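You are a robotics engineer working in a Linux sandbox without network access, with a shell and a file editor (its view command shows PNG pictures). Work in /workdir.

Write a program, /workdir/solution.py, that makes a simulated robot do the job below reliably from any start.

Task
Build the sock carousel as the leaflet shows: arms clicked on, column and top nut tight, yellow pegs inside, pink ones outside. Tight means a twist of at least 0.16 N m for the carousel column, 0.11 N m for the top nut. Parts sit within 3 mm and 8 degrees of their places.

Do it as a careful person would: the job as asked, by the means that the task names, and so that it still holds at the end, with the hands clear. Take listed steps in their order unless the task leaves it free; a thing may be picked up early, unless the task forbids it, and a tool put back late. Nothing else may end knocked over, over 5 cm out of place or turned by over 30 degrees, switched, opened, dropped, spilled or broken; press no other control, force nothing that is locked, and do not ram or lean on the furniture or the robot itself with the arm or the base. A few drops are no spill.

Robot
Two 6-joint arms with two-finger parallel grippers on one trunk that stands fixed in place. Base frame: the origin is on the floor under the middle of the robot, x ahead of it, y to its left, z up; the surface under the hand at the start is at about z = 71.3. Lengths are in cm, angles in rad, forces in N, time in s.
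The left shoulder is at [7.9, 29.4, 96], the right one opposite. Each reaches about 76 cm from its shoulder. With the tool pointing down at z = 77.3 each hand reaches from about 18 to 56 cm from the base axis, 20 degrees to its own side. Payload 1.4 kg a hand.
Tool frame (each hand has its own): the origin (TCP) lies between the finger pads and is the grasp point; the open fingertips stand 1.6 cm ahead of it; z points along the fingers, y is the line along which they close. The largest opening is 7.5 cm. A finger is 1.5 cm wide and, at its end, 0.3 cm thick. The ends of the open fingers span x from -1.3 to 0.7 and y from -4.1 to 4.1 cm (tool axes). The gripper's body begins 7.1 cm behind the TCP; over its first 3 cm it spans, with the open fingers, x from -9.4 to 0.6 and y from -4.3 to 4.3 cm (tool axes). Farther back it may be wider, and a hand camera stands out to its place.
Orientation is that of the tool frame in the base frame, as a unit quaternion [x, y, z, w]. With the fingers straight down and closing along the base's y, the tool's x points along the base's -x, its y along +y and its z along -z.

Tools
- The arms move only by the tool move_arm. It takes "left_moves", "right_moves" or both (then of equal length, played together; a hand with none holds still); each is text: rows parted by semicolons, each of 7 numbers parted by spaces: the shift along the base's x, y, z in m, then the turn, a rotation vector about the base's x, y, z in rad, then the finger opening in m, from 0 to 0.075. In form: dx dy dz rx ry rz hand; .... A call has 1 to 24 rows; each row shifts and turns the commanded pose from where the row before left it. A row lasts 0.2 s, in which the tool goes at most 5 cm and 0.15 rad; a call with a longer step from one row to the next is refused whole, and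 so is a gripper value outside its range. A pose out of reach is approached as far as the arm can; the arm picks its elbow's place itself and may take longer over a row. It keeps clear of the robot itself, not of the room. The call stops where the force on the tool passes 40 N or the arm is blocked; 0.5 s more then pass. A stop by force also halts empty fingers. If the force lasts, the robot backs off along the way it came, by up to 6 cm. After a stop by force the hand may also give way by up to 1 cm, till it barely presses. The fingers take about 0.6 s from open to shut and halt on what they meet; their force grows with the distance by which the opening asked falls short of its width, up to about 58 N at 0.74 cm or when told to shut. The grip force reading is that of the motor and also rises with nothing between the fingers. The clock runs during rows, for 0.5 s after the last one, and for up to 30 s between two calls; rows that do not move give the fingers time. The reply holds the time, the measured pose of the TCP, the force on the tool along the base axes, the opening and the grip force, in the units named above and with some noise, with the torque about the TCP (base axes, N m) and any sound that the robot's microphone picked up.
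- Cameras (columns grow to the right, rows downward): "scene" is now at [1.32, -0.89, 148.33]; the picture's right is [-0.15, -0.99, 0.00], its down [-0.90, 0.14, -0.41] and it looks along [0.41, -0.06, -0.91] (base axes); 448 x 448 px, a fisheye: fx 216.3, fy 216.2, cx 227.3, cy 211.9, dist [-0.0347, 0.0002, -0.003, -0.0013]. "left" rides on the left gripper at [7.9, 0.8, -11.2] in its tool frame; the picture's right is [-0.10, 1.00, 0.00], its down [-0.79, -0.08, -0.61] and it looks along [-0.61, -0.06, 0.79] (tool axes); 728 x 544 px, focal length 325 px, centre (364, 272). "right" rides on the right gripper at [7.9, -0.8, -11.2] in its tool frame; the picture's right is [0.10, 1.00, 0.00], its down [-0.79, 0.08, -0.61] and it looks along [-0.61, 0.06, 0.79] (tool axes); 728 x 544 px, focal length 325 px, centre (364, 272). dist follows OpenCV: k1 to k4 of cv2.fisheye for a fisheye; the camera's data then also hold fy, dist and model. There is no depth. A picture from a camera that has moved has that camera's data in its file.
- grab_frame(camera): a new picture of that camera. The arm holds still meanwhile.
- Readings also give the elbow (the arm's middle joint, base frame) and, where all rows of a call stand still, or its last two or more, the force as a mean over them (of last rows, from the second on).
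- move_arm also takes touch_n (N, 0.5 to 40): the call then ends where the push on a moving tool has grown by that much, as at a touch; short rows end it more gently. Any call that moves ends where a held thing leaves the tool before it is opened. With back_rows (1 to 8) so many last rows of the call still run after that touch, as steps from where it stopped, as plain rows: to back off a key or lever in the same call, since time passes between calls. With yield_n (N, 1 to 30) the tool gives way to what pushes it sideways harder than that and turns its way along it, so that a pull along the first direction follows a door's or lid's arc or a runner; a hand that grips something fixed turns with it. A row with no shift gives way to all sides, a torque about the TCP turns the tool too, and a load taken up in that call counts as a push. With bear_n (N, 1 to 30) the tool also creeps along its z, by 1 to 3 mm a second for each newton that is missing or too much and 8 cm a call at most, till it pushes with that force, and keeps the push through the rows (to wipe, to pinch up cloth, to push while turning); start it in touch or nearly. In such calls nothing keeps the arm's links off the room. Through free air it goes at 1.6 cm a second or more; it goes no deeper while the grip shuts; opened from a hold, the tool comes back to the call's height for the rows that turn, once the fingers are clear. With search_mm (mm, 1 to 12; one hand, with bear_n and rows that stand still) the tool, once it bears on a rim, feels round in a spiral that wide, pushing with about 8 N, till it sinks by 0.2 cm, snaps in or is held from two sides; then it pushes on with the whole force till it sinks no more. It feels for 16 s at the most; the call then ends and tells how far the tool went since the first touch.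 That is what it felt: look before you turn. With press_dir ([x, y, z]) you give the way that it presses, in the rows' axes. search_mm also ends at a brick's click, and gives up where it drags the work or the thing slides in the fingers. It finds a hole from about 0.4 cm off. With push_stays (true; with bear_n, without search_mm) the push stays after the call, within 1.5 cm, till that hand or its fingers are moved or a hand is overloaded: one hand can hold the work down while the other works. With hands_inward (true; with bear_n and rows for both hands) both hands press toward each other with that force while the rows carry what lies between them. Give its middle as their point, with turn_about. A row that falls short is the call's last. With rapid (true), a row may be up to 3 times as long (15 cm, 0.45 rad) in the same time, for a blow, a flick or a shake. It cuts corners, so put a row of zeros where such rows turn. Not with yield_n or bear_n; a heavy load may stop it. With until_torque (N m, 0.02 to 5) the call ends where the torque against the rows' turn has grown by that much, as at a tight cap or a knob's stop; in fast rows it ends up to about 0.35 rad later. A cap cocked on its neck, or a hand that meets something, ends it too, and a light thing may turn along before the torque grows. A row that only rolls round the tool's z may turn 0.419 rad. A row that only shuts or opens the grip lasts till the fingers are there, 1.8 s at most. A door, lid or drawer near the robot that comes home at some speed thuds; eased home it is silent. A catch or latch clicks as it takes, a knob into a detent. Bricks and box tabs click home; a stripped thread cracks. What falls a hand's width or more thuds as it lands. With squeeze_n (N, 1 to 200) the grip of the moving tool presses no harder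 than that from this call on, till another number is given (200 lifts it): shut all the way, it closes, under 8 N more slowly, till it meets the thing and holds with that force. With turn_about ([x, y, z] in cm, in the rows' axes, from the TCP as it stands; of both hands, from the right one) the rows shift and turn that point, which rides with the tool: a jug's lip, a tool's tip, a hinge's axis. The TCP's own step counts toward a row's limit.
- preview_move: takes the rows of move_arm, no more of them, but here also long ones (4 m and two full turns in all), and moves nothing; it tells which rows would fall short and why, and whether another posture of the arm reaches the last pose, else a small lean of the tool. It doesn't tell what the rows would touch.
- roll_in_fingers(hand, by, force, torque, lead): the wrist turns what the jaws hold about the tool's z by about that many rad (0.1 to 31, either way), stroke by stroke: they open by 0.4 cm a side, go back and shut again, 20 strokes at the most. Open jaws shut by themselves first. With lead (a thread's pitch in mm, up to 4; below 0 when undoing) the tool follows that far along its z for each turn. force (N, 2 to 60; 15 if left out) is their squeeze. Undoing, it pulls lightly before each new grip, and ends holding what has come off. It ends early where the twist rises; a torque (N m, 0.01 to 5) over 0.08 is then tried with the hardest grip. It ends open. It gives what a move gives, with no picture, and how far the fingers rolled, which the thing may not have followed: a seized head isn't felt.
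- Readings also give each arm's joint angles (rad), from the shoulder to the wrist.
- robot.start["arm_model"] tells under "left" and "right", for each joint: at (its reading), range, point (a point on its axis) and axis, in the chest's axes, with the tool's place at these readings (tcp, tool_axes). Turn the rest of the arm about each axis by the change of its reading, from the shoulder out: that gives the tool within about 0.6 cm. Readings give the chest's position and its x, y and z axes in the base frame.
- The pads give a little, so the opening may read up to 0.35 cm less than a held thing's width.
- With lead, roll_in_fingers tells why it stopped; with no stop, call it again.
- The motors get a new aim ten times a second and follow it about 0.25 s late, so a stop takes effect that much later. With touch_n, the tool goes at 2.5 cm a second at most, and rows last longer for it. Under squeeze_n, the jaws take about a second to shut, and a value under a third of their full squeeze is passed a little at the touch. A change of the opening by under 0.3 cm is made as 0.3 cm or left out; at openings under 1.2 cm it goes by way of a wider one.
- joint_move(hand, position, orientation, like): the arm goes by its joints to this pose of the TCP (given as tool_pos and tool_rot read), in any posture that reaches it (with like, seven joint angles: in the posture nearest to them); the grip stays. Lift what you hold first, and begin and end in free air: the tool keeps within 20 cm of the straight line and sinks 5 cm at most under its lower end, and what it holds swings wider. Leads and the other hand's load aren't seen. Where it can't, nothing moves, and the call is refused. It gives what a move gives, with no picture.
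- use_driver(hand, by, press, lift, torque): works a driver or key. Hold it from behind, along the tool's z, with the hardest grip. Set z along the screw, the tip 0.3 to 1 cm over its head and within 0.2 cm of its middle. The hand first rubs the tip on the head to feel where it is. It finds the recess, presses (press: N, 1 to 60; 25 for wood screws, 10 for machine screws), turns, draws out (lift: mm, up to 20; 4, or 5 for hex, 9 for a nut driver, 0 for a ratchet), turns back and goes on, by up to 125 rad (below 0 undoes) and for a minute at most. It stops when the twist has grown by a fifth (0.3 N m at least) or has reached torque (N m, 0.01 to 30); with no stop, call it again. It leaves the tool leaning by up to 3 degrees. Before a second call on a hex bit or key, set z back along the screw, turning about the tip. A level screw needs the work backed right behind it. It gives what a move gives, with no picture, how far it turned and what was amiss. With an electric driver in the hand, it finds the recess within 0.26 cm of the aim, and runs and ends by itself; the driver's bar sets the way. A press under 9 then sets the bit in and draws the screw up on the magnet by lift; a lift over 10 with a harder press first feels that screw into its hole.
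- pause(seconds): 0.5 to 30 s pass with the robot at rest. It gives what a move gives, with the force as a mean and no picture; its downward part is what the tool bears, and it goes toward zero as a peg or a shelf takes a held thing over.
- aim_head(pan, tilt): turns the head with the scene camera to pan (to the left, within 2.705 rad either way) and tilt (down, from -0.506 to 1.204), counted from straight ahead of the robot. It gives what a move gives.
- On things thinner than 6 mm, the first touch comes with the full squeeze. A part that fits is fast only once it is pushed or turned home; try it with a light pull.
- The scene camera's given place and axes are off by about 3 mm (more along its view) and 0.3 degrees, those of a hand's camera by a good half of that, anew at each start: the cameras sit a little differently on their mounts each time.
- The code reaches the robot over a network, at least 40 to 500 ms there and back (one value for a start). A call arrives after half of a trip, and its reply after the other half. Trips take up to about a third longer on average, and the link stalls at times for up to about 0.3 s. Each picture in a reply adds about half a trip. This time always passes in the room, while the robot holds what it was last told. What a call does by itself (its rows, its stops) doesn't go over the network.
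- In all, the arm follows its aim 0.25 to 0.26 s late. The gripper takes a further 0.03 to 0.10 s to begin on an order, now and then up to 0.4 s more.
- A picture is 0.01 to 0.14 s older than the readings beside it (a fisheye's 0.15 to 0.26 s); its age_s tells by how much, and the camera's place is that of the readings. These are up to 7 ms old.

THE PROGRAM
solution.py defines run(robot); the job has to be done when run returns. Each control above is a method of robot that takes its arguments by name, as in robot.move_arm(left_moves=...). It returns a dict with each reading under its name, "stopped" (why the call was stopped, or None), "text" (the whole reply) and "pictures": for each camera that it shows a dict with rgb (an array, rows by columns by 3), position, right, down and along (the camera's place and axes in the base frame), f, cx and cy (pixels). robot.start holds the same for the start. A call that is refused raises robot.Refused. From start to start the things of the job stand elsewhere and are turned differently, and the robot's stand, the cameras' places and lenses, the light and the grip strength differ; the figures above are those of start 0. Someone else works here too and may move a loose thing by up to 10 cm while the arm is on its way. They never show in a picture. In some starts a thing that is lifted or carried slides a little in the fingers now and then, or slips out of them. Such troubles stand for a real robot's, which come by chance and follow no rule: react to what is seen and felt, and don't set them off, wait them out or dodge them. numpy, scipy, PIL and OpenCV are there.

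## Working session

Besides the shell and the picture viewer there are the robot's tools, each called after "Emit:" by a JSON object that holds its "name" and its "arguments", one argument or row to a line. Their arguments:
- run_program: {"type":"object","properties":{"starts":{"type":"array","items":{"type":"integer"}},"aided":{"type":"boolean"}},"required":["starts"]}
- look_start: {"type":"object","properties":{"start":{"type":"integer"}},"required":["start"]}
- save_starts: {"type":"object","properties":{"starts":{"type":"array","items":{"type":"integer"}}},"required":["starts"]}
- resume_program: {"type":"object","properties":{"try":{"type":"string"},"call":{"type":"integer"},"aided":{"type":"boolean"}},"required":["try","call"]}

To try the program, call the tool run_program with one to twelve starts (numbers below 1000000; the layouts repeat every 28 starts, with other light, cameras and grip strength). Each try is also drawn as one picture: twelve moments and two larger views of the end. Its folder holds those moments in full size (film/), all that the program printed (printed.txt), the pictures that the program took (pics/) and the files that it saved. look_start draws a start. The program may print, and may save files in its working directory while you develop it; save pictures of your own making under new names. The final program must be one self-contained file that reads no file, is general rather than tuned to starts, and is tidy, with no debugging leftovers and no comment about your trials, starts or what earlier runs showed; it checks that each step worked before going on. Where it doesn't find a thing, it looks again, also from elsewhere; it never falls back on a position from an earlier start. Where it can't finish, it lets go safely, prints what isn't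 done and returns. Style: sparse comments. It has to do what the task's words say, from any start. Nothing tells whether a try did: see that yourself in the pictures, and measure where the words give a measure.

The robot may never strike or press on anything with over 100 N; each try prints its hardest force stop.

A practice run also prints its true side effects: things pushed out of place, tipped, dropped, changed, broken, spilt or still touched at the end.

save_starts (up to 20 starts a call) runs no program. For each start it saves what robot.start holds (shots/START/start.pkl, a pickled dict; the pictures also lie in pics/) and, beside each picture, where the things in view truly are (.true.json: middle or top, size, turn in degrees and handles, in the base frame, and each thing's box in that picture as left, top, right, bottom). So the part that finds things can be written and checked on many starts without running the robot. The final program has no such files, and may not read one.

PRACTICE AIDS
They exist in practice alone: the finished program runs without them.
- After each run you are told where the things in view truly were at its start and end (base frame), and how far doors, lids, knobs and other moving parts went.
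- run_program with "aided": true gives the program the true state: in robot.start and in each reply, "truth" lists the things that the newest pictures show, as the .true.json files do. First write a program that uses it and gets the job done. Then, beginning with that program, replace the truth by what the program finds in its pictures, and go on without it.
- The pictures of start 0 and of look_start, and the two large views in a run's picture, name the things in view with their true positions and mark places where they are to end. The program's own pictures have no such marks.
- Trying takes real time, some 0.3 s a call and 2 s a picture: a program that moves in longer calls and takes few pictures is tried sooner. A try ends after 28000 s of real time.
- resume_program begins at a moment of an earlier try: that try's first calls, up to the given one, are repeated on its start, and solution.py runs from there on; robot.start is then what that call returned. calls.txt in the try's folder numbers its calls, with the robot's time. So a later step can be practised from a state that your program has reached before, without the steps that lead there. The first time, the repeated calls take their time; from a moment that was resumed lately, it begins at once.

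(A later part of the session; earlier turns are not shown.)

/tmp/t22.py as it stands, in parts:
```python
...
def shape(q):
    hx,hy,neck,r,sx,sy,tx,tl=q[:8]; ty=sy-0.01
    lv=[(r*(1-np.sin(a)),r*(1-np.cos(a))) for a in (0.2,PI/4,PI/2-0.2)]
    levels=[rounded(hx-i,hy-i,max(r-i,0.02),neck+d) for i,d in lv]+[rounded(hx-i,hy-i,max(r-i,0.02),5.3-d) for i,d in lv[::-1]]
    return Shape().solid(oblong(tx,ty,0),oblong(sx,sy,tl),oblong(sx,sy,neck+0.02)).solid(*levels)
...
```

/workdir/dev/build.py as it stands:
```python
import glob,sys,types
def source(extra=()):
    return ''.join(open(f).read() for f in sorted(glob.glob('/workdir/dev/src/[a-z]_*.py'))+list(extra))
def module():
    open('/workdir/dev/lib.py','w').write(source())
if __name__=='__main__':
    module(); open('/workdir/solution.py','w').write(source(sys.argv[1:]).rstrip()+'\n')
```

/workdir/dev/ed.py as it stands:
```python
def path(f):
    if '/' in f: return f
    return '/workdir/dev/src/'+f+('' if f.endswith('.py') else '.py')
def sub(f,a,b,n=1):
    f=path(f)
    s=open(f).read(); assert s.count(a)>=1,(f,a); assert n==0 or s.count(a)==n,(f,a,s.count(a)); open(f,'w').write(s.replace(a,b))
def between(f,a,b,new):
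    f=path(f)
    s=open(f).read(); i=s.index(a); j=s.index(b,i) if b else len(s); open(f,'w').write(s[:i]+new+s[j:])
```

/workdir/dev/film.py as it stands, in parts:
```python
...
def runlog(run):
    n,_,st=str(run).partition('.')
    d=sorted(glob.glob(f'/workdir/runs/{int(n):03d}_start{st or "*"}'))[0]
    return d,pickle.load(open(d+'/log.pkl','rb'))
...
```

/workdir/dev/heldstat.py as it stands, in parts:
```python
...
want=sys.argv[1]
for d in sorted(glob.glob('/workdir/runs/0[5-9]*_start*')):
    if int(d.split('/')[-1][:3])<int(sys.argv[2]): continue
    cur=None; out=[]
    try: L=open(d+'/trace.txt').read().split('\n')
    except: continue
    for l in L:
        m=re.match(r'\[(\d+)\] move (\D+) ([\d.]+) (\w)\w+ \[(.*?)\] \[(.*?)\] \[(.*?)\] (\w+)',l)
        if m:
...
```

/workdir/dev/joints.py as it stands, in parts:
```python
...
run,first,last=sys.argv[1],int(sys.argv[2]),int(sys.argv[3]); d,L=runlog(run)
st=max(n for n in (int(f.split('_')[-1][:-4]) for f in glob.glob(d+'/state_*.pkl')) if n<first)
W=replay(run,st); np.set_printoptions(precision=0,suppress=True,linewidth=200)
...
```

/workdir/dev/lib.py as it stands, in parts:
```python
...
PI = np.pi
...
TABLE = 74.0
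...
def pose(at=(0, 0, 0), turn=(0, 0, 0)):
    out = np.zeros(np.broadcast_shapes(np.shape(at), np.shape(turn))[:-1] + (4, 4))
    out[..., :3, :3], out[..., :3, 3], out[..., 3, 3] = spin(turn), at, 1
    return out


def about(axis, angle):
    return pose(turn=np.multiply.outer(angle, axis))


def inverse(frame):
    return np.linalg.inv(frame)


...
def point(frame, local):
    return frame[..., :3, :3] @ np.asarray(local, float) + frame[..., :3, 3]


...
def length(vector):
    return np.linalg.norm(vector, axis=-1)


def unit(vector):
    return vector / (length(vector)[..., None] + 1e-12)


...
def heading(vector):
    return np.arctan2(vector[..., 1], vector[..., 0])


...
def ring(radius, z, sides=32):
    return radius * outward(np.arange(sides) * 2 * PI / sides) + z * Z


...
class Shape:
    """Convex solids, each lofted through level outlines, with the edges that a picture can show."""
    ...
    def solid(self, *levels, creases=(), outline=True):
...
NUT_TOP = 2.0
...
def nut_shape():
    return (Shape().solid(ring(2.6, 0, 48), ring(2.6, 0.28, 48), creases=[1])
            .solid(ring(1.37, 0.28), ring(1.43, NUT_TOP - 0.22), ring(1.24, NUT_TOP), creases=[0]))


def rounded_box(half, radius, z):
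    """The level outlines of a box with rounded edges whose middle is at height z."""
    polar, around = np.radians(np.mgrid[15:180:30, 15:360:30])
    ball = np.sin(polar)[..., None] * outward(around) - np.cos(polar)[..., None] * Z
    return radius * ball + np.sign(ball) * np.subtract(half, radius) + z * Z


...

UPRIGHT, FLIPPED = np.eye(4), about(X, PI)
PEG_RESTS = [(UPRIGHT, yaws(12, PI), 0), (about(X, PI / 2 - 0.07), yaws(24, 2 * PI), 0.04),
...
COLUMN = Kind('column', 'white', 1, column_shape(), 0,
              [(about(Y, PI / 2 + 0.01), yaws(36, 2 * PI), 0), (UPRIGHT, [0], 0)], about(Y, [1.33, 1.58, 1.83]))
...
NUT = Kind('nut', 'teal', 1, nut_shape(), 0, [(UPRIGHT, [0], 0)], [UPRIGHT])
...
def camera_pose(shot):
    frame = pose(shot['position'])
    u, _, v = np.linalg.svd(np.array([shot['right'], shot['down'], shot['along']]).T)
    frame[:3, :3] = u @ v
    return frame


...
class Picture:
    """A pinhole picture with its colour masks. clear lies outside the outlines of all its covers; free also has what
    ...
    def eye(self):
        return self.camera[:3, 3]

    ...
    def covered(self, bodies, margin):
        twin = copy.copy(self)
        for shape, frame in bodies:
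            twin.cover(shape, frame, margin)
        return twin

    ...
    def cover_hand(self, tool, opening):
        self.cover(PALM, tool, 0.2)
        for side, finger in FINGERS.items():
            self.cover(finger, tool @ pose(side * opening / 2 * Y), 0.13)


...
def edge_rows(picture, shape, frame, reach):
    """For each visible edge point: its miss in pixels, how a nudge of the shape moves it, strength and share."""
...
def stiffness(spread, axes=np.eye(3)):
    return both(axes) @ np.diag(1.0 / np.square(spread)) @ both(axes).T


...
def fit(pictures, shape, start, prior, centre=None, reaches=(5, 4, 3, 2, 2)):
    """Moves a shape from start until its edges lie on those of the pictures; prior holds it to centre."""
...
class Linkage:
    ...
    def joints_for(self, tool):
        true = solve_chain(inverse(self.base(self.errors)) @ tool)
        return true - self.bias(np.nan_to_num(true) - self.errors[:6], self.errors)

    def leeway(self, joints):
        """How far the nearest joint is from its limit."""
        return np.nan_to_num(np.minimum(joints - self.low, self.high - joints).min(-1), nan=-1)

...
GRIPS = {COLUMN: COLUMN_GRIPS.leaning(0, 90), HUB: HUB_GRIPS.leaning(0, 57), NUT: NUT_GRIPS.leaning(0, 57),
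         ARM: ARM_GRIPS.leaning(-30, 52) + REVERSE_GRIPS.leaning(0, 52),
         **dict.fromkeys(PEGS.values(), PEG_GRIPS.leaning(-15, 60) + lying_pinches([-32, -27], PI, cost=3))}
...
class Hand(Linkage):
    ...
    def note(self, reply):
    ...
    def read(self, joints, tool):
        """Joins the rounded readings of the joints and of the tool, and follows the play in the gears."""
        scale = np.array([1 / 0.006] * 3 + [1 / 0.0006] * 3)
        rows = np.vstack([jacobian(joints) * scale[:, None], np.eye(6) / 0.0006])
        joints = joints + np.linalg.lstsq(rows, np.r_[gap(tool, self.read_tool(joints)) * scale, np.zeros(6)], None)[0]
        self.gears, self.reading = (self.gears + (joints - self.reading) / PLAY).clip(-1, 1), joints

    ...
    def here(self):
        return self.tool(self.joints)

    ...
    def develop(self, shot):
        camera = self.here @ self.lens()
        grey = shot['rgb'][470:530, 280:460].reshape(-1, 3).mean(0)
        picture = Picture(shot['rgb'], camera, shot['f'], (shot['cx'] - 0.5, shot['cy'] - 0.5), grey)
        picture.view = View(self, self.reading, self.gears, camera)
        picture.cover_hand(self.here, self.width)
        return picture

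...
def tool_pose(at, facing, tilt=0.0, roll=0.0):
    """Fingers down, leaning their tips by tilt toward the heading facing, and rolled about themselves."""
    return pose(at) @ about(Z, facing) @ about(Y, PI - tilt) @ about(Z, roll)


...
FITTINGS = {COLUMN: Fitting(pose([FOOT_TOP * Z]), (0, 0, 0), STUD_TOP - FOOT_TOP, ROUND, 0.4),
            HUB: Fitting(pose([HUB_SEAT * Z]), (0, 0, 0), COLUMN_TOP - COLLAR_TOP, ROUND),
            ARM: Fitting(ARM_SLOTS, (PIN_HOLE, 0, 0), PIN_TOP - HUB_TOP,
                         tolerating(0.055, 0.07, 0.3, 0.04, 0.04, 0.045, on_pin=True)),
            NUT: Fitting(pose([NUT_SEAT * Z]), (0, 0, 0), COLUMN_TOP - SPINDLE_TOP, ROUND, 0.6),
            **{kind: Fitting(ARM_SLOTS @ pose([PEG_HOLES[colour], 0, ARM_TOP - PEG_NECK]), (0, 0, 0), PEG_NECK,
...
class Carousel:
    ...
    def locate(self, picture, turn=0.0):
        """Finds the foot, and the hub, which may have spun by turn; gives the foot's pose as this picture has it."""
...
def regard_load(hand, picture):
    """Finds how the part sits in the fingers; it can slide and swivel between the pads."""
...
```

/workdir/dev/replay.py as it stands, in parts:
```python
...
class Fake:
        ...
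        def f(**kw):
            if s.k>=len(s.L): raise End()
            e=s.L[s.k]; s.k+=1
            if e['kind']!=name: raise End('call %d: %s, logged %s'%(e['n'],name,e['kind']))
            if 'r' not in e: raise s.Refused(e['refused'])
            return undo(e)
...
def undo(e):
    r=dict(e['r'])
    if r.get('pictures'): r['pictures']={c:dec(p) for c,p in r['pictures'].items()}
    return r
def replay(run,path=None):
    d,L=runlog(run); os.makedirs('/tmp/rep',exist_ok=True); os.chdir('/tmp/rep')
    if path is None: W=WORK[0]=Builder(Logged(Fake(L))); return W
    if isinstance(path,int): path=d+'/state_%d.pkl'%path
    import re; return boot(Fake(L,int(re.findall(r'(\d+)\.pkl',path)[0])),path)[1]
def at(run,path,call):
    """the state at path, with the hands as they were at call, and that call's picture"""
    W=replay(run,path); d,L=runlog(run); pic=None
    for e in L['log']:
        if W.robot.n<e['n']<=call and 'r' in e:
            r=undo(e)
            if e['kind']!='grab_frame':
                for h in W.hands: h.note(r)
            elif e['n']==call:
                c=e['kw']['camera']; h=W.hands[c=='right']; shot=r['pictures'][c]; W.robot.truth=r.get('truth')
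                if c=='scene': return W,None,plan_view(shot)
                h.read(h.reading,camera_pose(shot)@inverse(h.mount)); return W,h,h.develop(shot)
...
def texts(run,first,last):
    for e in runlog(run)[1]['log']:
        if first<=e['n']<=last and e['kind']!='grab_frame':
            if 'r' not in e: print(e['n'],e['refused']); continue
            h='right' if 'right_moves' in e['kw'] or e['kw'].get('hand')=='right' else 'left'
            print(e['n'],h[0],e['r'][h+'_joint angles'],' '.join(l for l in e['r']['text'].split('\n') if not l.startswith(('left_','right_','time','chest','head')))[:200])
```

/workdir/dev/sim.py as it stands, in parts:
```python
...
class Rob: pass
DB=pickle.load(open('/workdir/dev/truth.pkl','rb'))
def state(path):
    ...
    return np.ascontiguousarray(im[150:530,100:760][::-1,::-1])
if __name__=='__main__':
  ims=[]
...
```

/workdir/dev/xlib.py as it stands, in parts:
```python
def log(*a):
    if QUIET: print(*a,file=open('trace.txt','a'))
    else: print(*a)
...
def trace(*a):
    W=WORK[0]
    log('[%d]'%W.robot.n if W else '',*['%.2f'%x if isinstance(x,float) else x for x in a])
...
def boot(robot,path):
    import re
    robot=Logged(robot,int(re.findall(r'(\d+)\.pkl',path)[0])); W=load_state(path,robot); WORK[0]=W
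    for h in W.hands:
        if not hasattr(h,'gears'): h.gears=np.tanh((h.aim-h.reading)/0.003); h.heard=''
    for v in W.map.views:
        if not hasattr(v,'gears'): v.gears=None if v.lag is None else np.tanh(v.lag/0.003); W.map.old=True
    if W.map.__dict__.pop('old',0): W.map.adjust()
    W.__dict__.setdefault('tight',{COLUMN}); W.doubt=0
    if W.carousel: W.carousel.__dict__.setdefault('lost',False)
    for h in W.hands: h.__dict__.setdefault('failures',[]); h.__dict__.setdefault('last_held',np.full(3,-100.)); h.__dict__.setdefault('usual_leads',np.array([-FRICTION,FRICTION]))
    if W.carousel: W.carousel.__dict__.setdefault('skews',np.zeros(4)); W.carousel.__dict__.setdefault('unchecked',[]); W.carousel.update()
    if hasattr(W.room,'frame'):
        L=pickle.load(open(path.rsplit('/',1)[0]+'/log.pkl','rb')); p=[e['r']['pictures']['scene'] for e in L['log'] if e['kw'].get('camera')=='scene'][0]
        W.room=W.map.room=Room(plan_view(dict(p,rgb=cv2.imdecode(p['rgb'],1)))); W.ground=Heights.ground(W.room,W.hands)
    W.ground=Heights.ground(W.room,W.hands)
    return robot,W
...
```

View /workdir/dev/a.png

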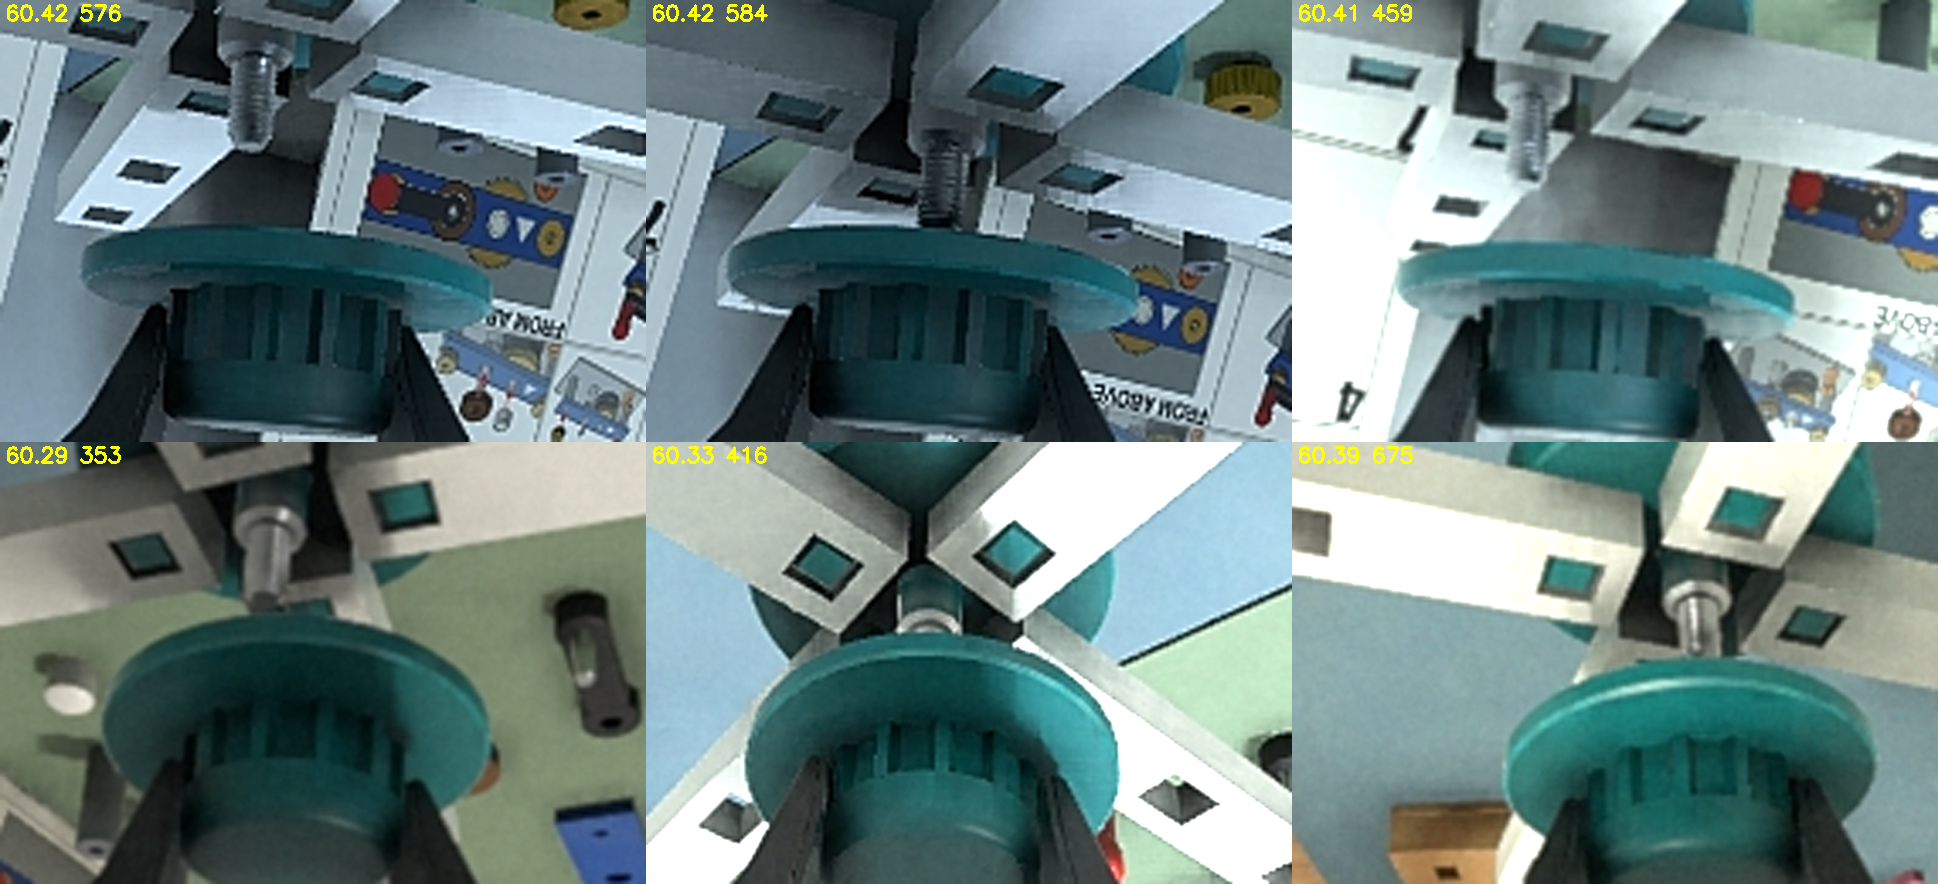

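```bash
cd /workdir && cat > dev/nutdb.py <<'EOF'
from replay import *
import re
def cases(word,kind,first=55,most=6):
    for d in sorted(glob.glob('/workdir/runs/0[5-9]*_start*')):
        run='%d.%s'%(int(d[14:17]),d.split('start')[1])
        if int(d[14:17])<first or not os.path.exists(d+'/log.pkl'): continue
        cur=None; out=[]
        for l in open(d+'/trace.txt'):
            m=re.match(r'\[(\d+)\] move (\D+) ([\d.]+) (\w)\w+ \[(.*?)\] \[(.*?)\] \[(.*?)\] (\w+)',l)
            if m:
                cur=dict(n=int(m[1]),lean=float(m[5]),cost=float(m[6]),calls=[],seats=[]) if word in m[2] and m[8]!='None' else None
                if cur: out.append(cur)
            m=re.match(r'\[(\d+)\]\s+held ([\d.]+) \S+ \[(.*)\]',l)
            if m and cur: cur['calls'].append(int(m[1])); cur['seats'].append(np.array(m[3].split(),float))
        for c in out:
            S=[int(re.findall(r'(\d+)\.pkl',f)[0]) for f in glob.glob(d+'/state_*.pkl')]; S=[s for s in S if s<=c['n']]
            if not S or not c['calls']: continue
            G=GRIPS[kind]; k=(np.abs(G.leans-c['lean'])*20+length(inverse(G.frames)[:,:3,3]-c['seats'][0])).argmin()
            W=replay(run,max(S)); L=runlog(run)[1]; shots_=[]
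            for e in L['log']:
                if W.robot.n<e['n']<=c['calls'][:most][-1] and 'r' in e:
                    if e['kind']!='grab_frame':
                        for h in W.hands: h.note(e['r'])
                    elif e['n'] in c['calls']:
                        r=undo(e); cam=e['kw']['camera']; h=W.hands[cam=='right']; shot=r['pictures'][cam]
                        h.read(h.reading,camera_pose(shot)@inverse(h.mount)); p=h.develop(shot)
                        q=p.covered([(kind.shape,h.here@inverse(G.frames[k]))],0.3)
                        try: foot=W.carousel.locate(q,0.3)
                        except Trouble: continue
                        T=r.get('truth') or []; tn=[x for x in T if word in x['name'] and 'thumb' not in x['name']]; tc=[x for x in T if 'column' in x['name'] or 'foot' in x['name']]
                        tn=sorted(tn,key=lambda x:length(np.array(x['centre'])-h.here[:3,3]))
                        if kind is COLUMN: tc=[x for x in tc if 'foot' in x['name']]
                        if not tn or not tc: continue
                        true=point(foot,np.array(tn[0]['centre'])-[*tc[0]['centre'][:2],TABLE])
                        shots_.append(dict(n=e['n'],shot=shot,here=h.here,camera=p.camera,width=h.width,true=true,t=tn[0],foot=foot))
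            yield dict(run=run,lean=c['lean'],seat=inverse(G.frames[k]),shots=shots_)
def picture_of(s):
    shot=s['shot']; p=Picture(shot['rgb'],s['camera'],shot['f'],(shot['cx']-0.5,shot['cy']-0.5),shot['rgb'][470:530,280:460].reshape(-1,3).mean(0)); p.cover_hand(s['here'],s['width']); return p
if __name__=='__main__':
    D=list(cases('nut',NUT,51)); pickle.dump(D,open('/tmp/nutdb.pkl','wb')); print([(d['run'],round(d['lean']*57.3),len(d['shots'])) for d in D]); print(D[0]['shots'][0]['t'])
EOF
time dev/py dev/nutdb.py 2>&1 | tail -5 | cut -c1-1500
```

```text
    D=list(cases('nut',NUT,51)); pickle.dump(D,open('/tmp/nutdb.pkl','wb')); print([(d['run'],round(d['lean']*57.3),len(d['shots'])) for d in D]); print(D[0]['shots'][0]['t'])
  File "/workdir/dev/nutdb.py", line 8, in cases
    for l in open(d+'/trace.txt'):
             ~~~~^^^^^^^^^^^^^^^^
FileNotFoundError: [Errno 2] No such file or directory: '/workdir/runs/054_start7/trace.txt'
real	0m17.774s
user	0m15.695s
sys	0m1.686s
```

```bash
cd /workdir && sed -i "s|not os.path.exists(d+'/log.pkl')|not os.path.exists(d+'/trace.txt')|" dev/nutdb.py && time dev/py dev/nutdb.py 2>&1 | tail -5 | cut -c1-1500
```

```text
[('51.2', 52, 4), ('51.4', 30, 3), ('51.6', 52, 6), ('51.8', 20, 2), ('51.9', 20, 3), ('55.11', 30, 3), ('55.22', 46, 6), ('55.22', 10, 3), ('56.12', 40, 6), ('56.15', 46, 4), ('58.12', 40, 5), ('58.17', 20, 5), ('58.35', 46, 6), ('59.0', 20, 6), ('59.10', 40, 2), ('59.12', 52, 3), ('59.12', 30, 3), ('60.29', 30, 3), ('60.33', 20, 4), ('60.34', 20, 3), ('60.39', 30, 3), ('60.41', 52, 3), ('60.42', 52, 6)]
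{'name': 'top nut', 'centre': [28.5, 16.7, 90.8], 'size': [5.2, 5.2, 2.0], 'yaw': 121.0, 'tilt': 0, 'foot_top_z': [89.8, 91.8]}
real	1m19.547s
user	1m16.075s
sys	0m3.007s
```

```bash
cd /workdir && cat > /tmp/t.py <<'EOF'
from nutdb import *
import types
D=pickle.load(open('/tmp/nutdb.pkl','rb'))
for d in D:
    for s in d['shots']: s['p']=picture_of(s)
import replay as R
R.trace=lambda *a:None
def ev(shape,show=False,most=6):
    NUT.shape=shape; shape.colour='teal'; rows=[]
    for d in D:
        load=types.SimpleNamespace(kind=NUT,seat=d['seat'],taken=d['seat']); out=[]
        for s in d['shots'][:most]:
            h=types.SimpleNamespace(load=load,here=s['here']); met=regard_load(h,s['p']); f=s['here']@load.seat; s['f']=f
            e=point(f,[0,0,1])-s['true']; sight=unit(f[:3,3]-s['p'].eye); tilt=np.degrees(np.arccos(min(1,f[:3,2]@s['foot'][:3,2])))
            out.append([d['lean']*57.3,met,e@sight,length(e-e@sight*sight),tilt-s['t']['tilt']])
        rows+=out; o=np.array(out)
        if show: print(d['run'],'%.0f'%o[0,0],o[:,1],o[:,2],o[:,4].round())
    r=np.array(rows); txt=''
    for m in (r[:,0]<42,r[:,0]>42): txt+='met %.3f along %.2f±%.2f (p90 %.2f) lat %.2f tilt %.1f | '%(r[m,1].mean(),r[m,2].mean(),r[m,2].std(),np.percentile(abs(r[m,2]),90),r[m,3].mean(),np.sqrt((r[m,4]**2).mean()))
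    return txt,r
def mk(R=2.6,t=0.28,a=1.37,b=1.43,c=1.24,h=0.22,c1=(),c2=(),ch=0,top=2.0):
    fl=[ring(R-ch,0,48),ring(R,ch,48),ring(R,t-ch,48),ring(R-ch,t,48)] if ch else [ring(R,0,48),ring(R,t,48)]
    return Shape().solid(*fl,creases=c1).solid(ring(a,t),ring(b,top-h),ring(c,top),creases=c2)
if __name__=='__main__':
  for kw in [dict(c1=[1],c2=[0]),dict(c1=[1]),dict(),dict(t=.35),dict(t=.4,ch=.06),dict(a=1.43),dict(a=1.45,b=1.45),dict(c=1.3,h=.15)]:
    print(kw,ev(mk(**kw))[0],flush=True)
EOF
cp /tmp/t.py dev/t_nut.py; time dev/py dev/t_nut.py
```

```text
{'c1': [1], 'c2': [0]} met 0.700 along -0.04±0.09 (p90 0.16) lat 0.06 tilt 1.5 | met 0.603 along 0.05±0.34 (p90 0.62) lat 0.11 tilt 2.0 | 
{'c1': [1]} met 0.700 along -0.04±0.09 (p90 0.16) lat 0.06 tilt 1.5 | met 0.603 along 0.05±0.34 (p90 0.62) lat 0.11 tilt 2.0 | 
{} met 0.722 along -0.05±0.08 (p90 0.13) lat 0.06 tilt 0.9 | met 0.642 along 0.06±0.45 (p90 0.86) lat 0.12 tilt 1.1 | 
{'t': 0.35} met 0.741 along -0.03±0.07 (p90 0.13) lat 0.06 tilt 0.7 | met 0.796 along 0.12±0.35 (p90 0.55) lat 0.10 tilt 0.7 | 
{'t': 0.4, 'ch': 0.06} met 0.727 along -0.08±0.09 (p90 0.19) lat 0.06 tilt 1.1 | met 0.804 along 0.04±0.33 (p90 0.60) lat 0.10 tilt 0.7 | 
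{'a': 1.43} met 0.737 along -0.06±0.08 (p90 0.14) lat 0.06 tilt 0.6 | met 0.654 along 0.21±0.42 (p90 0.89) lat 0.11 tilt 1.1 | 
{'a': 1.45, 'b': 1.45} met 0.745 along -0.05±0.09 (p90 0.16) lat 0.06 tilt 1.2 | met 0.650 along 0.14±0.42 (p90 0.89) lat 0.11 tilt 1.0 | 
{'c': 1.3, 'h': 0.15} met 0.722 along -0.02±0.08 (p90 0.11) lat 0.06 tilt 1.2 | met 0.633 along 0.16±0.41 (p90 0.90) lat 0.12 tilt 1.4 | 
real	3m14.593s
user	3m13.678s
sys	0m0.868s
```

```bash
cd /workdir && cat > /tmp/t.py <<'EOF'
from t_nut import *
P=dict(R=2.6,t=0.37,a=1.43,b=1.43,c=1.26,h=0.2,ch=0.04,top=2.0)
ev(mk(**P),most=2)
S=[s for d in D for s in d['shots'][:2]]
prior=stiffness([.2,.2,.2,.05,.05,.05])
def score(P,keep=False):
    sh=mk(**P); tot=0
    for s in S:
        r=fit([s['p']],sh,s['f'],prior,reaches=(2,2))
        miss,_,st,share=edge_rows(s['p'],sh,r.frame,2); tot+=(share*np.minimum(st/15,1)*np.exp(-(miss/0.6)**2/2)).sum()/share.sum()
        if keep: s['f']=r.frame
    return tot/len(S)
best=score(P,True); print(best)
for step in (0.04,0.02,0.02,0.01):
    for k in ('t','a','b','c','h','ch','top'):
        for sg in (1,-1):
            while True:
                Q=dict(P); Q[k]=round(P[k]+sg*step,3)
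                if Q['ch']<0.005: break
                v=score(Q)
                if v>best+0.001: best,P=v,Q
                else: break
    best=score(P,True); print(best,P,flush=True)
print(ev(mk(**P),True)[0])
EOF
time dev/py /tmp/t.py
```

```text
0.6958158523330479
0.7490070957909928 {'R': 2.6, 't': 0.41, 'a': 1.51, 'b': 1.51, 'c': 1.3, 'h': 0.2, 'ch': 0.04, 'top': 2.0}
0.7543842018133202 {'R': 2.6, 't': 0.41, 'a': 1.49, 'b': 1.51, 'c': 1.32, 'h': 0.2, 'ch': 0.04, 'top': 2.0}
0.7539224584090505 {'R': 2.6, 't': 0.41, 'a': 1.49, 'b': 1.51, 'c': 1.32, 'h': 0.2, 'ch': 0.04, 'top': 2.0}
0.7539761557875583 {'R': 2.6, 't': 0.41, 'a': 1.49, 'b': 1.51, 'c': 1.32, 'h': 0.2, 'ch': 0.04, 'top': 2.0}
51.2 52 [0.89 0.92 0.95 0.83] [0.14 0.2  0.24 0.12] [ 1.  1. -1.  0.]
51.4 30 [0.72 0.83 0.83] [ 0.02  0.01 -0.01] [ 1.  0. -0.]
51.6 52 [0.78 0.78 0.76 0.9  0.92 0.84] [ 0.38  0.35  0.22 -0.11 -0.14 -0.1 ] [-0.  1.  1.  0.  0. -0.]
51.8 20 [0.8  0.76] [0.04 0.09] [ 0. -0.]
51.9 20 [0.75 0.81 0.8 ] [-0.02 -0.    0.01] [1. 1. 1.]
55.11 30 [0.76 0.83 0.79] [0.02 0.02 0.08] [ 1. -1. -0.]
55.22 46 [0.87 0.79 0.81 0.86 0.81 0.81] [-0.01 -0.04 -0.11 -0.15 -0.09 -0.11] [ 1. -1. -0. -0. -1. -1.]
55.22 10 [0.8  0.76 0.79] [0.15 0.01 0.01] [ 1. -0. -0.]
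56.12 40 [0.86 0.84 0.84 0.88 0.9  0.87] [ 0.12 -0.16 -0.11 -0.19 -0.05 -0.07] [ 1.  0. -1. -0.  0.  0.]
56.15 46 [0.94 0.8  0.83 0.87] [-0.16 -0.32 -0.15  0.01] [ 1.  0. -0. -1.]
58.12 40 [0.76 0.77 0.74 0.84 0.8 ] [-0.05 -0.04 -0.08 -0.07 -0.09] [-0.  1. -0. -0. -0.]
58.17 20 [0.77 0.81 0.78 0.8  0.77] [-0.02  0.02  0.01  0.09  0.09] [ 0. -0.  0.  0. -0.]
58.35 46 [0.85 0.92 0.87 0.88 0.9  0.91] [-0.48  0.26  0.97  0.82  1.06  0.86] [ 2. -2. -1. -1. -1. -1.]
59.0 20 [0.82 0.8  0.8  0.83 0.75 0.8 ] [ 0.07  0.02  0.07  0.02  0.06 -0.  ] [ 1.  1. -1. -1. -1.  0.]
59.10 40 [0.78 0.76] [-0.12 -0.08] [0. 1.]
59.12 52 [0.9  0.89 0.87] [-0.06 -0.16  0.07] [1. 1. 0.]
59.12 30 [0.85 0.76 0.75] [-0.22 -0.13 -0.2 ] [ 1. -0. -0.]
60.29 30 [0.76 0.78 0.81] [-0.1  -0.12 -0.13] [2. 1. 1.]
60.33 20 [0.82 0.82 0.83 0.76] [ 0.06  0.07 -0.04  0.01] [ 1. -1. -0. -0.]
60.34 20 [0.74 0.74 0.78] [0.04 0.07 0.04] [ 1. -1. -1.]
60.39 30 [0.82 0.82 0.8 ] [-0.05 -0.08  0.06] [2. 1. 1.]
60.41 52 [0.79 0.81 0.87] [-0.21 -0.09 -0.12] [1. 0. 0.]
60.42 52 [0.87 0.88 0.82 0.8  0.8  0.86] [-0.11 -0.37  0.02 -0.02  0.03  0.02] [-0. -0. -0. -0. -0.  0.]
met 0.797 along -0.02±0.08 (p90 0.13) lat 0.08 tilt 0.8 | met 0.854 along 0.07±0.35 (p90 0.58) lat 0.10 tilt 0.7 | 
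real	0m27.967s
user	0m26.908s
sys	0m0.936s
```

```bash
cd /workdir && cat > /tmp/e.py <<'EOF'
from ed import *
between('b_shapes',"    return (Shape().solid(ring(2.6, 0, 48)","\n\ndef rounded_box","""    return (Shape().solid(ring(2.56, 0, 48), ring(2.6, 0.04, 48), ring(2.6, 0.37, 48), ring(2.56, 0.41, 48))
            .solid(ring(1.5, 0.41), ring(1.5, NUT_TOP - 0.2), ring(1.32, NUT_TOP)))
""")
sub('b_shapes',"UPRIGHT, FLIPPED = np.eye(4), about(X, PI)","UPRIGHT = np.eye(4)")
EOF
dev/py /tmp/e.py; dev/py dev/calls.py 60.42 704 725 | cut -c1-200; sed -n 1,135p dev/src/d_arm.py; cat > /tmp/t.py <<'EOF'
from replay import *
texts('60.42',717,725)
EOF
dev/py /tmp/t.py
```

```text
704 look right
705 move_ r 3 to 0.000 [44.85  6.17 91.01] w 2.89 F [-1.6, -2.3, 3.5]   []
706 look right
707 move_ r 1 to 0.000 [44.93  6.26 90.98] w 2.89 F [0.6, 0.2, 2.4]   []
708 move_ r 2 to 0.000 [44.99  6.14 91.11] w 2.89 F [-1.1, 0.2, -0.2]   []
709 move_ r 2 to 0.040 [44.99  6.13 91.09] w 4.07 F [-1.6, -0.1, -0.9]   []
710 move_ r 2 to 0.040 [45.17  6.33 93.55] w 4.07 F [1.0, -0.5, -3.1]   []
711 move_ r 3 to 0.040 [45.25  6.43 97.16] w 4.07 F [0.2, 0.5, -2.4]   []
712 look right
713 move_ r 24 to 0.040 [ 18.94 -50.2  100.06] w 4.07 F [0.2, 0.0, -2.1]   []
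714 move_ r 3 to 0.040 [ 12.64 -47.51 102.53] w 4.07 F [0.7, 1.2, -3.1]   []
715 joint l 1  [ 12.68  47.25 102.24] w 3.0 F [-0.5, -0.3, -0.8]   []
716 move_ l 20 to 0.030 [41.37  3.81 97.8 ] w 3.0 F [0.1, 0.2, 1.5]   []
717 look left
718 move_ l 9 to 0.055 [47.49  6.16 94.26] w 5.51 F [-5.5, 2.6, -2.6]   []
719 look left
720 move_ l 7 to 0.055 [46.52  6.07 91.71] w 5.51 F [1.5, -0.5, -1.5]   []
721 move_ l 4 to 0.055 [46.56  6.09 91.81] w 5.51 F [5.2, -2.5, 0.7]   []
722 move_ l 2 to 0.055 [46.45  6.1  90.24] w 5.51 F [6.4, -2.6, 0.8]   []
723 move_ l 1 to 0.000 [47.69  5.51 90.47] w 1.98 F [1.9, -0.4, 0.1]   []
# ---------------------------------------------------------------- the arms' geometry

UPPER_ARM, FOREARM, WRIST, SHOULDER_OFFSET, ELBOW_BEND = 26.4, 25.22, 7.44, 2.0, 0.2403
FLANGE = pose([4.4, 0, 16.6])
LINKS = pose([(0, 0, 0), (SHOULDER_OFFSET, 0, 0), (0, 0, UPPER_ARM), (0, 0, FOREARM), (0, 0, WRIST), (0, 0, 0)])
AXES = np.array([Z, Y, Y, Y, X, Z])
BENDS = np.array([0, 0, -ELBOW_BEND, ELBOW_BEND, 0, 0])
# mass in kg, the link that bears it and its place on that link
MASSES = [(1.3, 1, (0, 0, 13)), (0.9, 2, (0, 0, 13)), (0.4, 3, (0, 0, 4)), (0.4, 4, (0, 0, 3.5)), (0.7, 5, (1.8, 0, 9))]
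# what the readings may be off by: joint zeros, shoulder's pose, camera's mount, flex per N m, play
ERROR_SPREAD = np.r_[[0.035] * 6, 0.8, 0.8, 0.8, 0.015, 0.015, 0.001, [0.17] * 3, [0.003] * 3,
                     1e-5, 0.002, 0.003, 0.008, 0.015, 1e-5, [0.001] * 6]
USUAL_ERRORS = np.r_[np.zeros(18), 0, 0.0007, 0, 0.008, 0.008, 0, -0.0028, -0.001, -0.0002, -0.0006, -0.0011, -0.0012]


def chain(joints):
    """The poses of the six links and of the tool, seen from the shoulder."""
    frames = [np.eye(4)]
    for k in range(6):
        frames.append(frames[-1] @ LINKS[k] @ about(AXES[k], joints[..., k] + BENDS[k]))
    return frames[1:] + [frames[-1] @ FLANGE]


def solve_chain(tool):
    """The joints that put the tool there; nan where it is out of reach."""
    wrist = point(tool, -FLANGE[:3, 3])
    swing = heading(wrist)
    local = spin(np.multiply.outer(-swing, Z)) @ tool[..., :3, :3]
    pitch = np.arctan2(local[..., 0, 2], local[..., 2, 2]) % (2 * PI)
    out = length(wrist[..., :2]) - SHOULDER_OFFSET - WRIST * np.sin(pitch)
    up = wrist[..., 2] - WRIST * np.cos(pitch)
    cosine = (out ** 2 + up ** 2 - UPPER_ARM ** 2 - FOREARM ** 2) / (2 * UPPER_ARM * FOREARM)
    elbow = np.arccos(np.where(np.abs(cosine) < 1, cosine, np.nan))
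    lift = np.arctan2(out, up) - np.arctan2(FOREARM * np.sin(elbow), UPPER_ARM + FOREARM * np.cos(elbow))
    return np.stack([swing, lift, elbow + ELBOW_BEND, pitch - lift - elbow - ELBOW_BEND,
                     np.arcsin(-local[..., 1, 2].clip(-1, 1)), np.arctan2(local[..., 1, 0], local[..., 1, 1])], -1)


def weight_torques(joints):
    links, torques = chain(joints), np.zeros_like(joints)
    for mass, bearer, place in MASSES:
        centre = point(links[bearer], place)
        for k in range(bearer + 1):
            moment = np.cross(centre - links[k][..., :3, 3], -0.0981 * mass * Z)
            torques[..., k] += (moment * (links[k][..., :3, :3] @ AXES[k])).sum(-1)
    return torques


def read_pose(reply, name):
    return pose(reply[name + '_tool_pos'], Rotation.from_quat(reply[name + '_tool_rot']).as_rotvec())


class Linkage:
    """One arm: where its readings put the tool, and where the tool truly is by the errors learnt so far."""

    def __init__(self, name, start):
        model = start['arm_model'][name]
        self.name, self.side = name, model['axis'][0][2]
        self.shoulder = pose(np.round(start['chest position'], 1) + [*model['point'][0][:2], 0])
        self.low, self.high = np.sort([self.from_reading(ends) for ends in np.array(model['range']).T], 0)
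        self.low[2] = 0.42
        self.mount = inverse(read_pose(start, name)) @ camera_pose(start['pictures'][name])
        self.errors = USUAL_ERRORS.copy()

    def from_reading(self, reading):
        return (np.delete(reading, 2) - [0, 0, 0, 0, PI / 2, 0]) * [self.side, 1, 1, 1, self.side, self.side]

    def to_reading(self, joints):
        return np.insert(joints * [self.side, 1, 1, 1, self.side, self.side] + [0, 0, 0, 0, PI / 2, 0], 2, 0)

    def read_tool(self, joints):
        return self.shoulder @ chain(joints)[-1]

    def read_joints(self, tool):
        return solve_chain(inverse(self.shoulder) @ tool)

    def base(self, errors):
        return self.shoulder @ pose(errors[..., 6:9], errors[..., 9:12])

    def links(self, joints, gears=0.0, errors=None):
        """gears tells for each joint, from -1 to 1, at which end of its play the motor stands."""
        errors = self.errors if errors is None else errors
        base = self.base(errors)
        return [base @ frame for frame in chain(joints + self.bias(joints, errors) + errors[..., 24:] * gears)]

    @staticmethod
    def bias(joints, errors):
        return errors[..., :6] + errors[..., 18:24] * weight_torques(joints)

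    def tool(self, joints):
        return self.links(joints)[-1]

    def lens(self, errors=None):
        errors = self.errors if errors is None else errors
        return self.mount @ pose(errors[..., 12:15], errors[..., 15:18])

    def camera(self, joints, gears, errors):
        return self.links(joints, gears, errors)[-1] @ self.lens(errors)

    def joints_for(self, tool):
        true = solve_chain(inverse(self.base(self.errors)) @ tool)
        return true - self.bias(np.nan_to_num(true) - self.errors[:6], self.errors)

    def leeway(self, joints):
        """How far the nearest joint is from its limit."""
        return np.nan_to_num(np.minimum(joints - self.low, self.high - joints).min(-1), nan=-1)

    def reaches(self, tools):
        return self.leeway(self.joints_for(tools)) > 0


# ---------------------------------------------------------------- the map

@dataclass(eq=False)
class Part:
    """votes: the evidence that a lying column points the way its frame has it."""
    kind: Kind
    frame: np.ndarray
    merit: float = 0.0
    seen_at: int = 0
    looks: int = 0
    rest: np.ndarray = None
    votes: float = 1.0
    perched: bool = False

    @property
    def middle(self):
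        return point(self.frame, self.kind.shape.middle)

    @property
    def upright(self):
        return self.frame[2, 2] > 0.97

    def overlaps(self, other):
        if self.kind.colour != other.kind.colour and (BLOCK in (self.kind, other.kind) or self.perched or other.perched):
718 l [0.435, 0.759, 0.0, 0.929, 1.386, 1.583, 1.763] left joints allow a turn about the tool's z of: [0.349, -0.175]
720 l [0.445, 0.754, 0.0, 1.04, 1.319, 1.578, 1.768] left joints allow a turn about the tool's z of: [0.873, -0.175]
721 l [0.443, 0.75, 0.0, 1.038, 1.318, 1.58, 1.768] left joints allow a turn about the tool's z of: [0.873, -0.175]
722 l [0.445, 0.747, 0.0, 1.108, 1.253, 1.581, 1.77] left joints allow a turn about the tool's z of: [1.222, -0.175]
723 l [0.447, 0.745, 0.0, 1.108, 1.197, 1.583, 1.778] left joints allow a turn about the tool's z of: [1.222, -0.175]
```

```bash
cd /workdir && cat > /tmp/t.py <<'EOF'
from replay import *
W=replay('60.42',717); h=W.hands[0]; C=W.carousel
print(h.errors[:12],h.low,h.high)
facing=heading(C.frame[:3,3]-h.shoulder[:3,3])
for dz in (0.1,0.7):
  tool=tool_pose(point(C.frame@FITTINGS[NUT].slots[0],(2.2+dz)*Z),facing)
  rolls=np.linspace(-1.8,1.8,9)
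  for a in (-.05,0,0.05,0.1,0.15):
    J=h.joints_for(tool@about(Z,rolls)@pose(0.8*Z,a*Y)@pose(-0.8*Z)); print(dz,a,h.leeway(J),J[4])
T=pickle.load(open('/workdir/dev/truth.pkl','rb'))
out=[]
for s in range(28):
    f=[t for t in (T[s].values() if isinstance(T[s],dict) else T[s]) if 'foot' in t['name']][0]['centre']; out.append(round(min(np.hypot(f[0]-6,f[1]-y) for y in (30,-30))))
print(out)
EOF
dev/py /tmp/t.py; grep -n "def tool_pose" -A8 dev/src/*.py
```

```text
[ 0.01  0.03 -0.01  0.03  0.02  0.06  0.07 -0.07 -0.18 -0.   -0.02  0.  ] [-3.02 -1.54  0.42 -1.54 -1.54 -2.06] [2.58 2.06 3.05 1.54 1.54 2.06]
0.1 -0.05 [0.28 0.25 0.2  0.16 0.14 0.16 0.2  0.25 0.28] [-0.54  1.01  0.65  1.39 -0.01 -0.06]
0.1 0 [ 0.3   0.22  0.12  0.01 -1.    0.01  0.12  0.22  0.3 ] [-0.54   nan   nan   nan -0.01 -0.06]
0.1 0.05 [ 0.31  0.2   0.03 -1.   -1.   -1.    0.03  0.2   0.32] [-0.54   nan   nan   nan -0.01 -0.06]
0.1 0.1 [ 0.33  0.17 -1.   -1.   -1.   -1.   -0.15  0.17  0.34] [-0.54   nan   nan   nan -0.01 -0.06]
0.1 0.15 [ 0.35  0.14 -1.   -1.   -1.   -1.   -1.    0.14  0.36] [-0.54   nan   nan   nan -0.01 -0.06]
0.7 -0.05 [0.26 0.22 0.18 0.13 0.11 0.13 0.18 0.22 0.26] [-0.54  1.02  0.61  1.43 -0.01 -0.06]
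0.7 0 [ 0.28  0.2   0.09 -0.05 -1.   -0.05  0.09  0.2   0.28] [-0.54   nan   nan   nan -0.01 -0.06]
0.7 0.05 [ 0.3   0.17 -0.01 -1.   -1.   -1.   -0.01  0.17  0.3 ] [-0.54   nan   nan   nan -0.01 -0.06]
0.7 0.1 [ 0.32  0.14 -1.   -1.   -1.   -1.   -1.    0.14  0.32] [-0.54   nan   nan   nan -0.01 -0.06]
0.7 0.15 [ 0.34  0.11 -1.   -1.   -1.   -1.   -1.    0.11  0.34] [-0.54   nan   nan   nan -0.01 -0.06]
dev/src/g_job.py:3:def tool_pose(at, facing, tilt=0.0, roll=0.0):
dev/src/g_job.py-4-    """Fingers down, leaning their tips by tilt toward the heading facing, and rolled about themselves."""
dev/src/g_job.py-5-    return pose(at) @ about(Z, facing) @ about(Y, PI - tilt) @ about(Z, roll)
dev/src/g_job.py-6-
dev/src/g_job.py-7-
dev/src/g_job.py-8-PARKED = np.array([-1.2, -0.15, 1.8, 1.49, 0, 0])
dev/src/g_job.py-9-
dev/src/g_job.py-10-
dev/src/g_job.py-11-class Workplace:Traceback (most recent call last):
  File "/tmp/t.py", line 13, in <module>
    f=[t for t in (T[s].values() if isinstance(T[s],dict) else T[s]) if 'foot' in t['name']][0]['centre']; out.append(round(min(np.hypot(f[0]-6,f[1]-y) for y in (30,-30))))
                                                                                  ~^^^^^^^^
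TypeError: list indices must be integers or slices, not str
```

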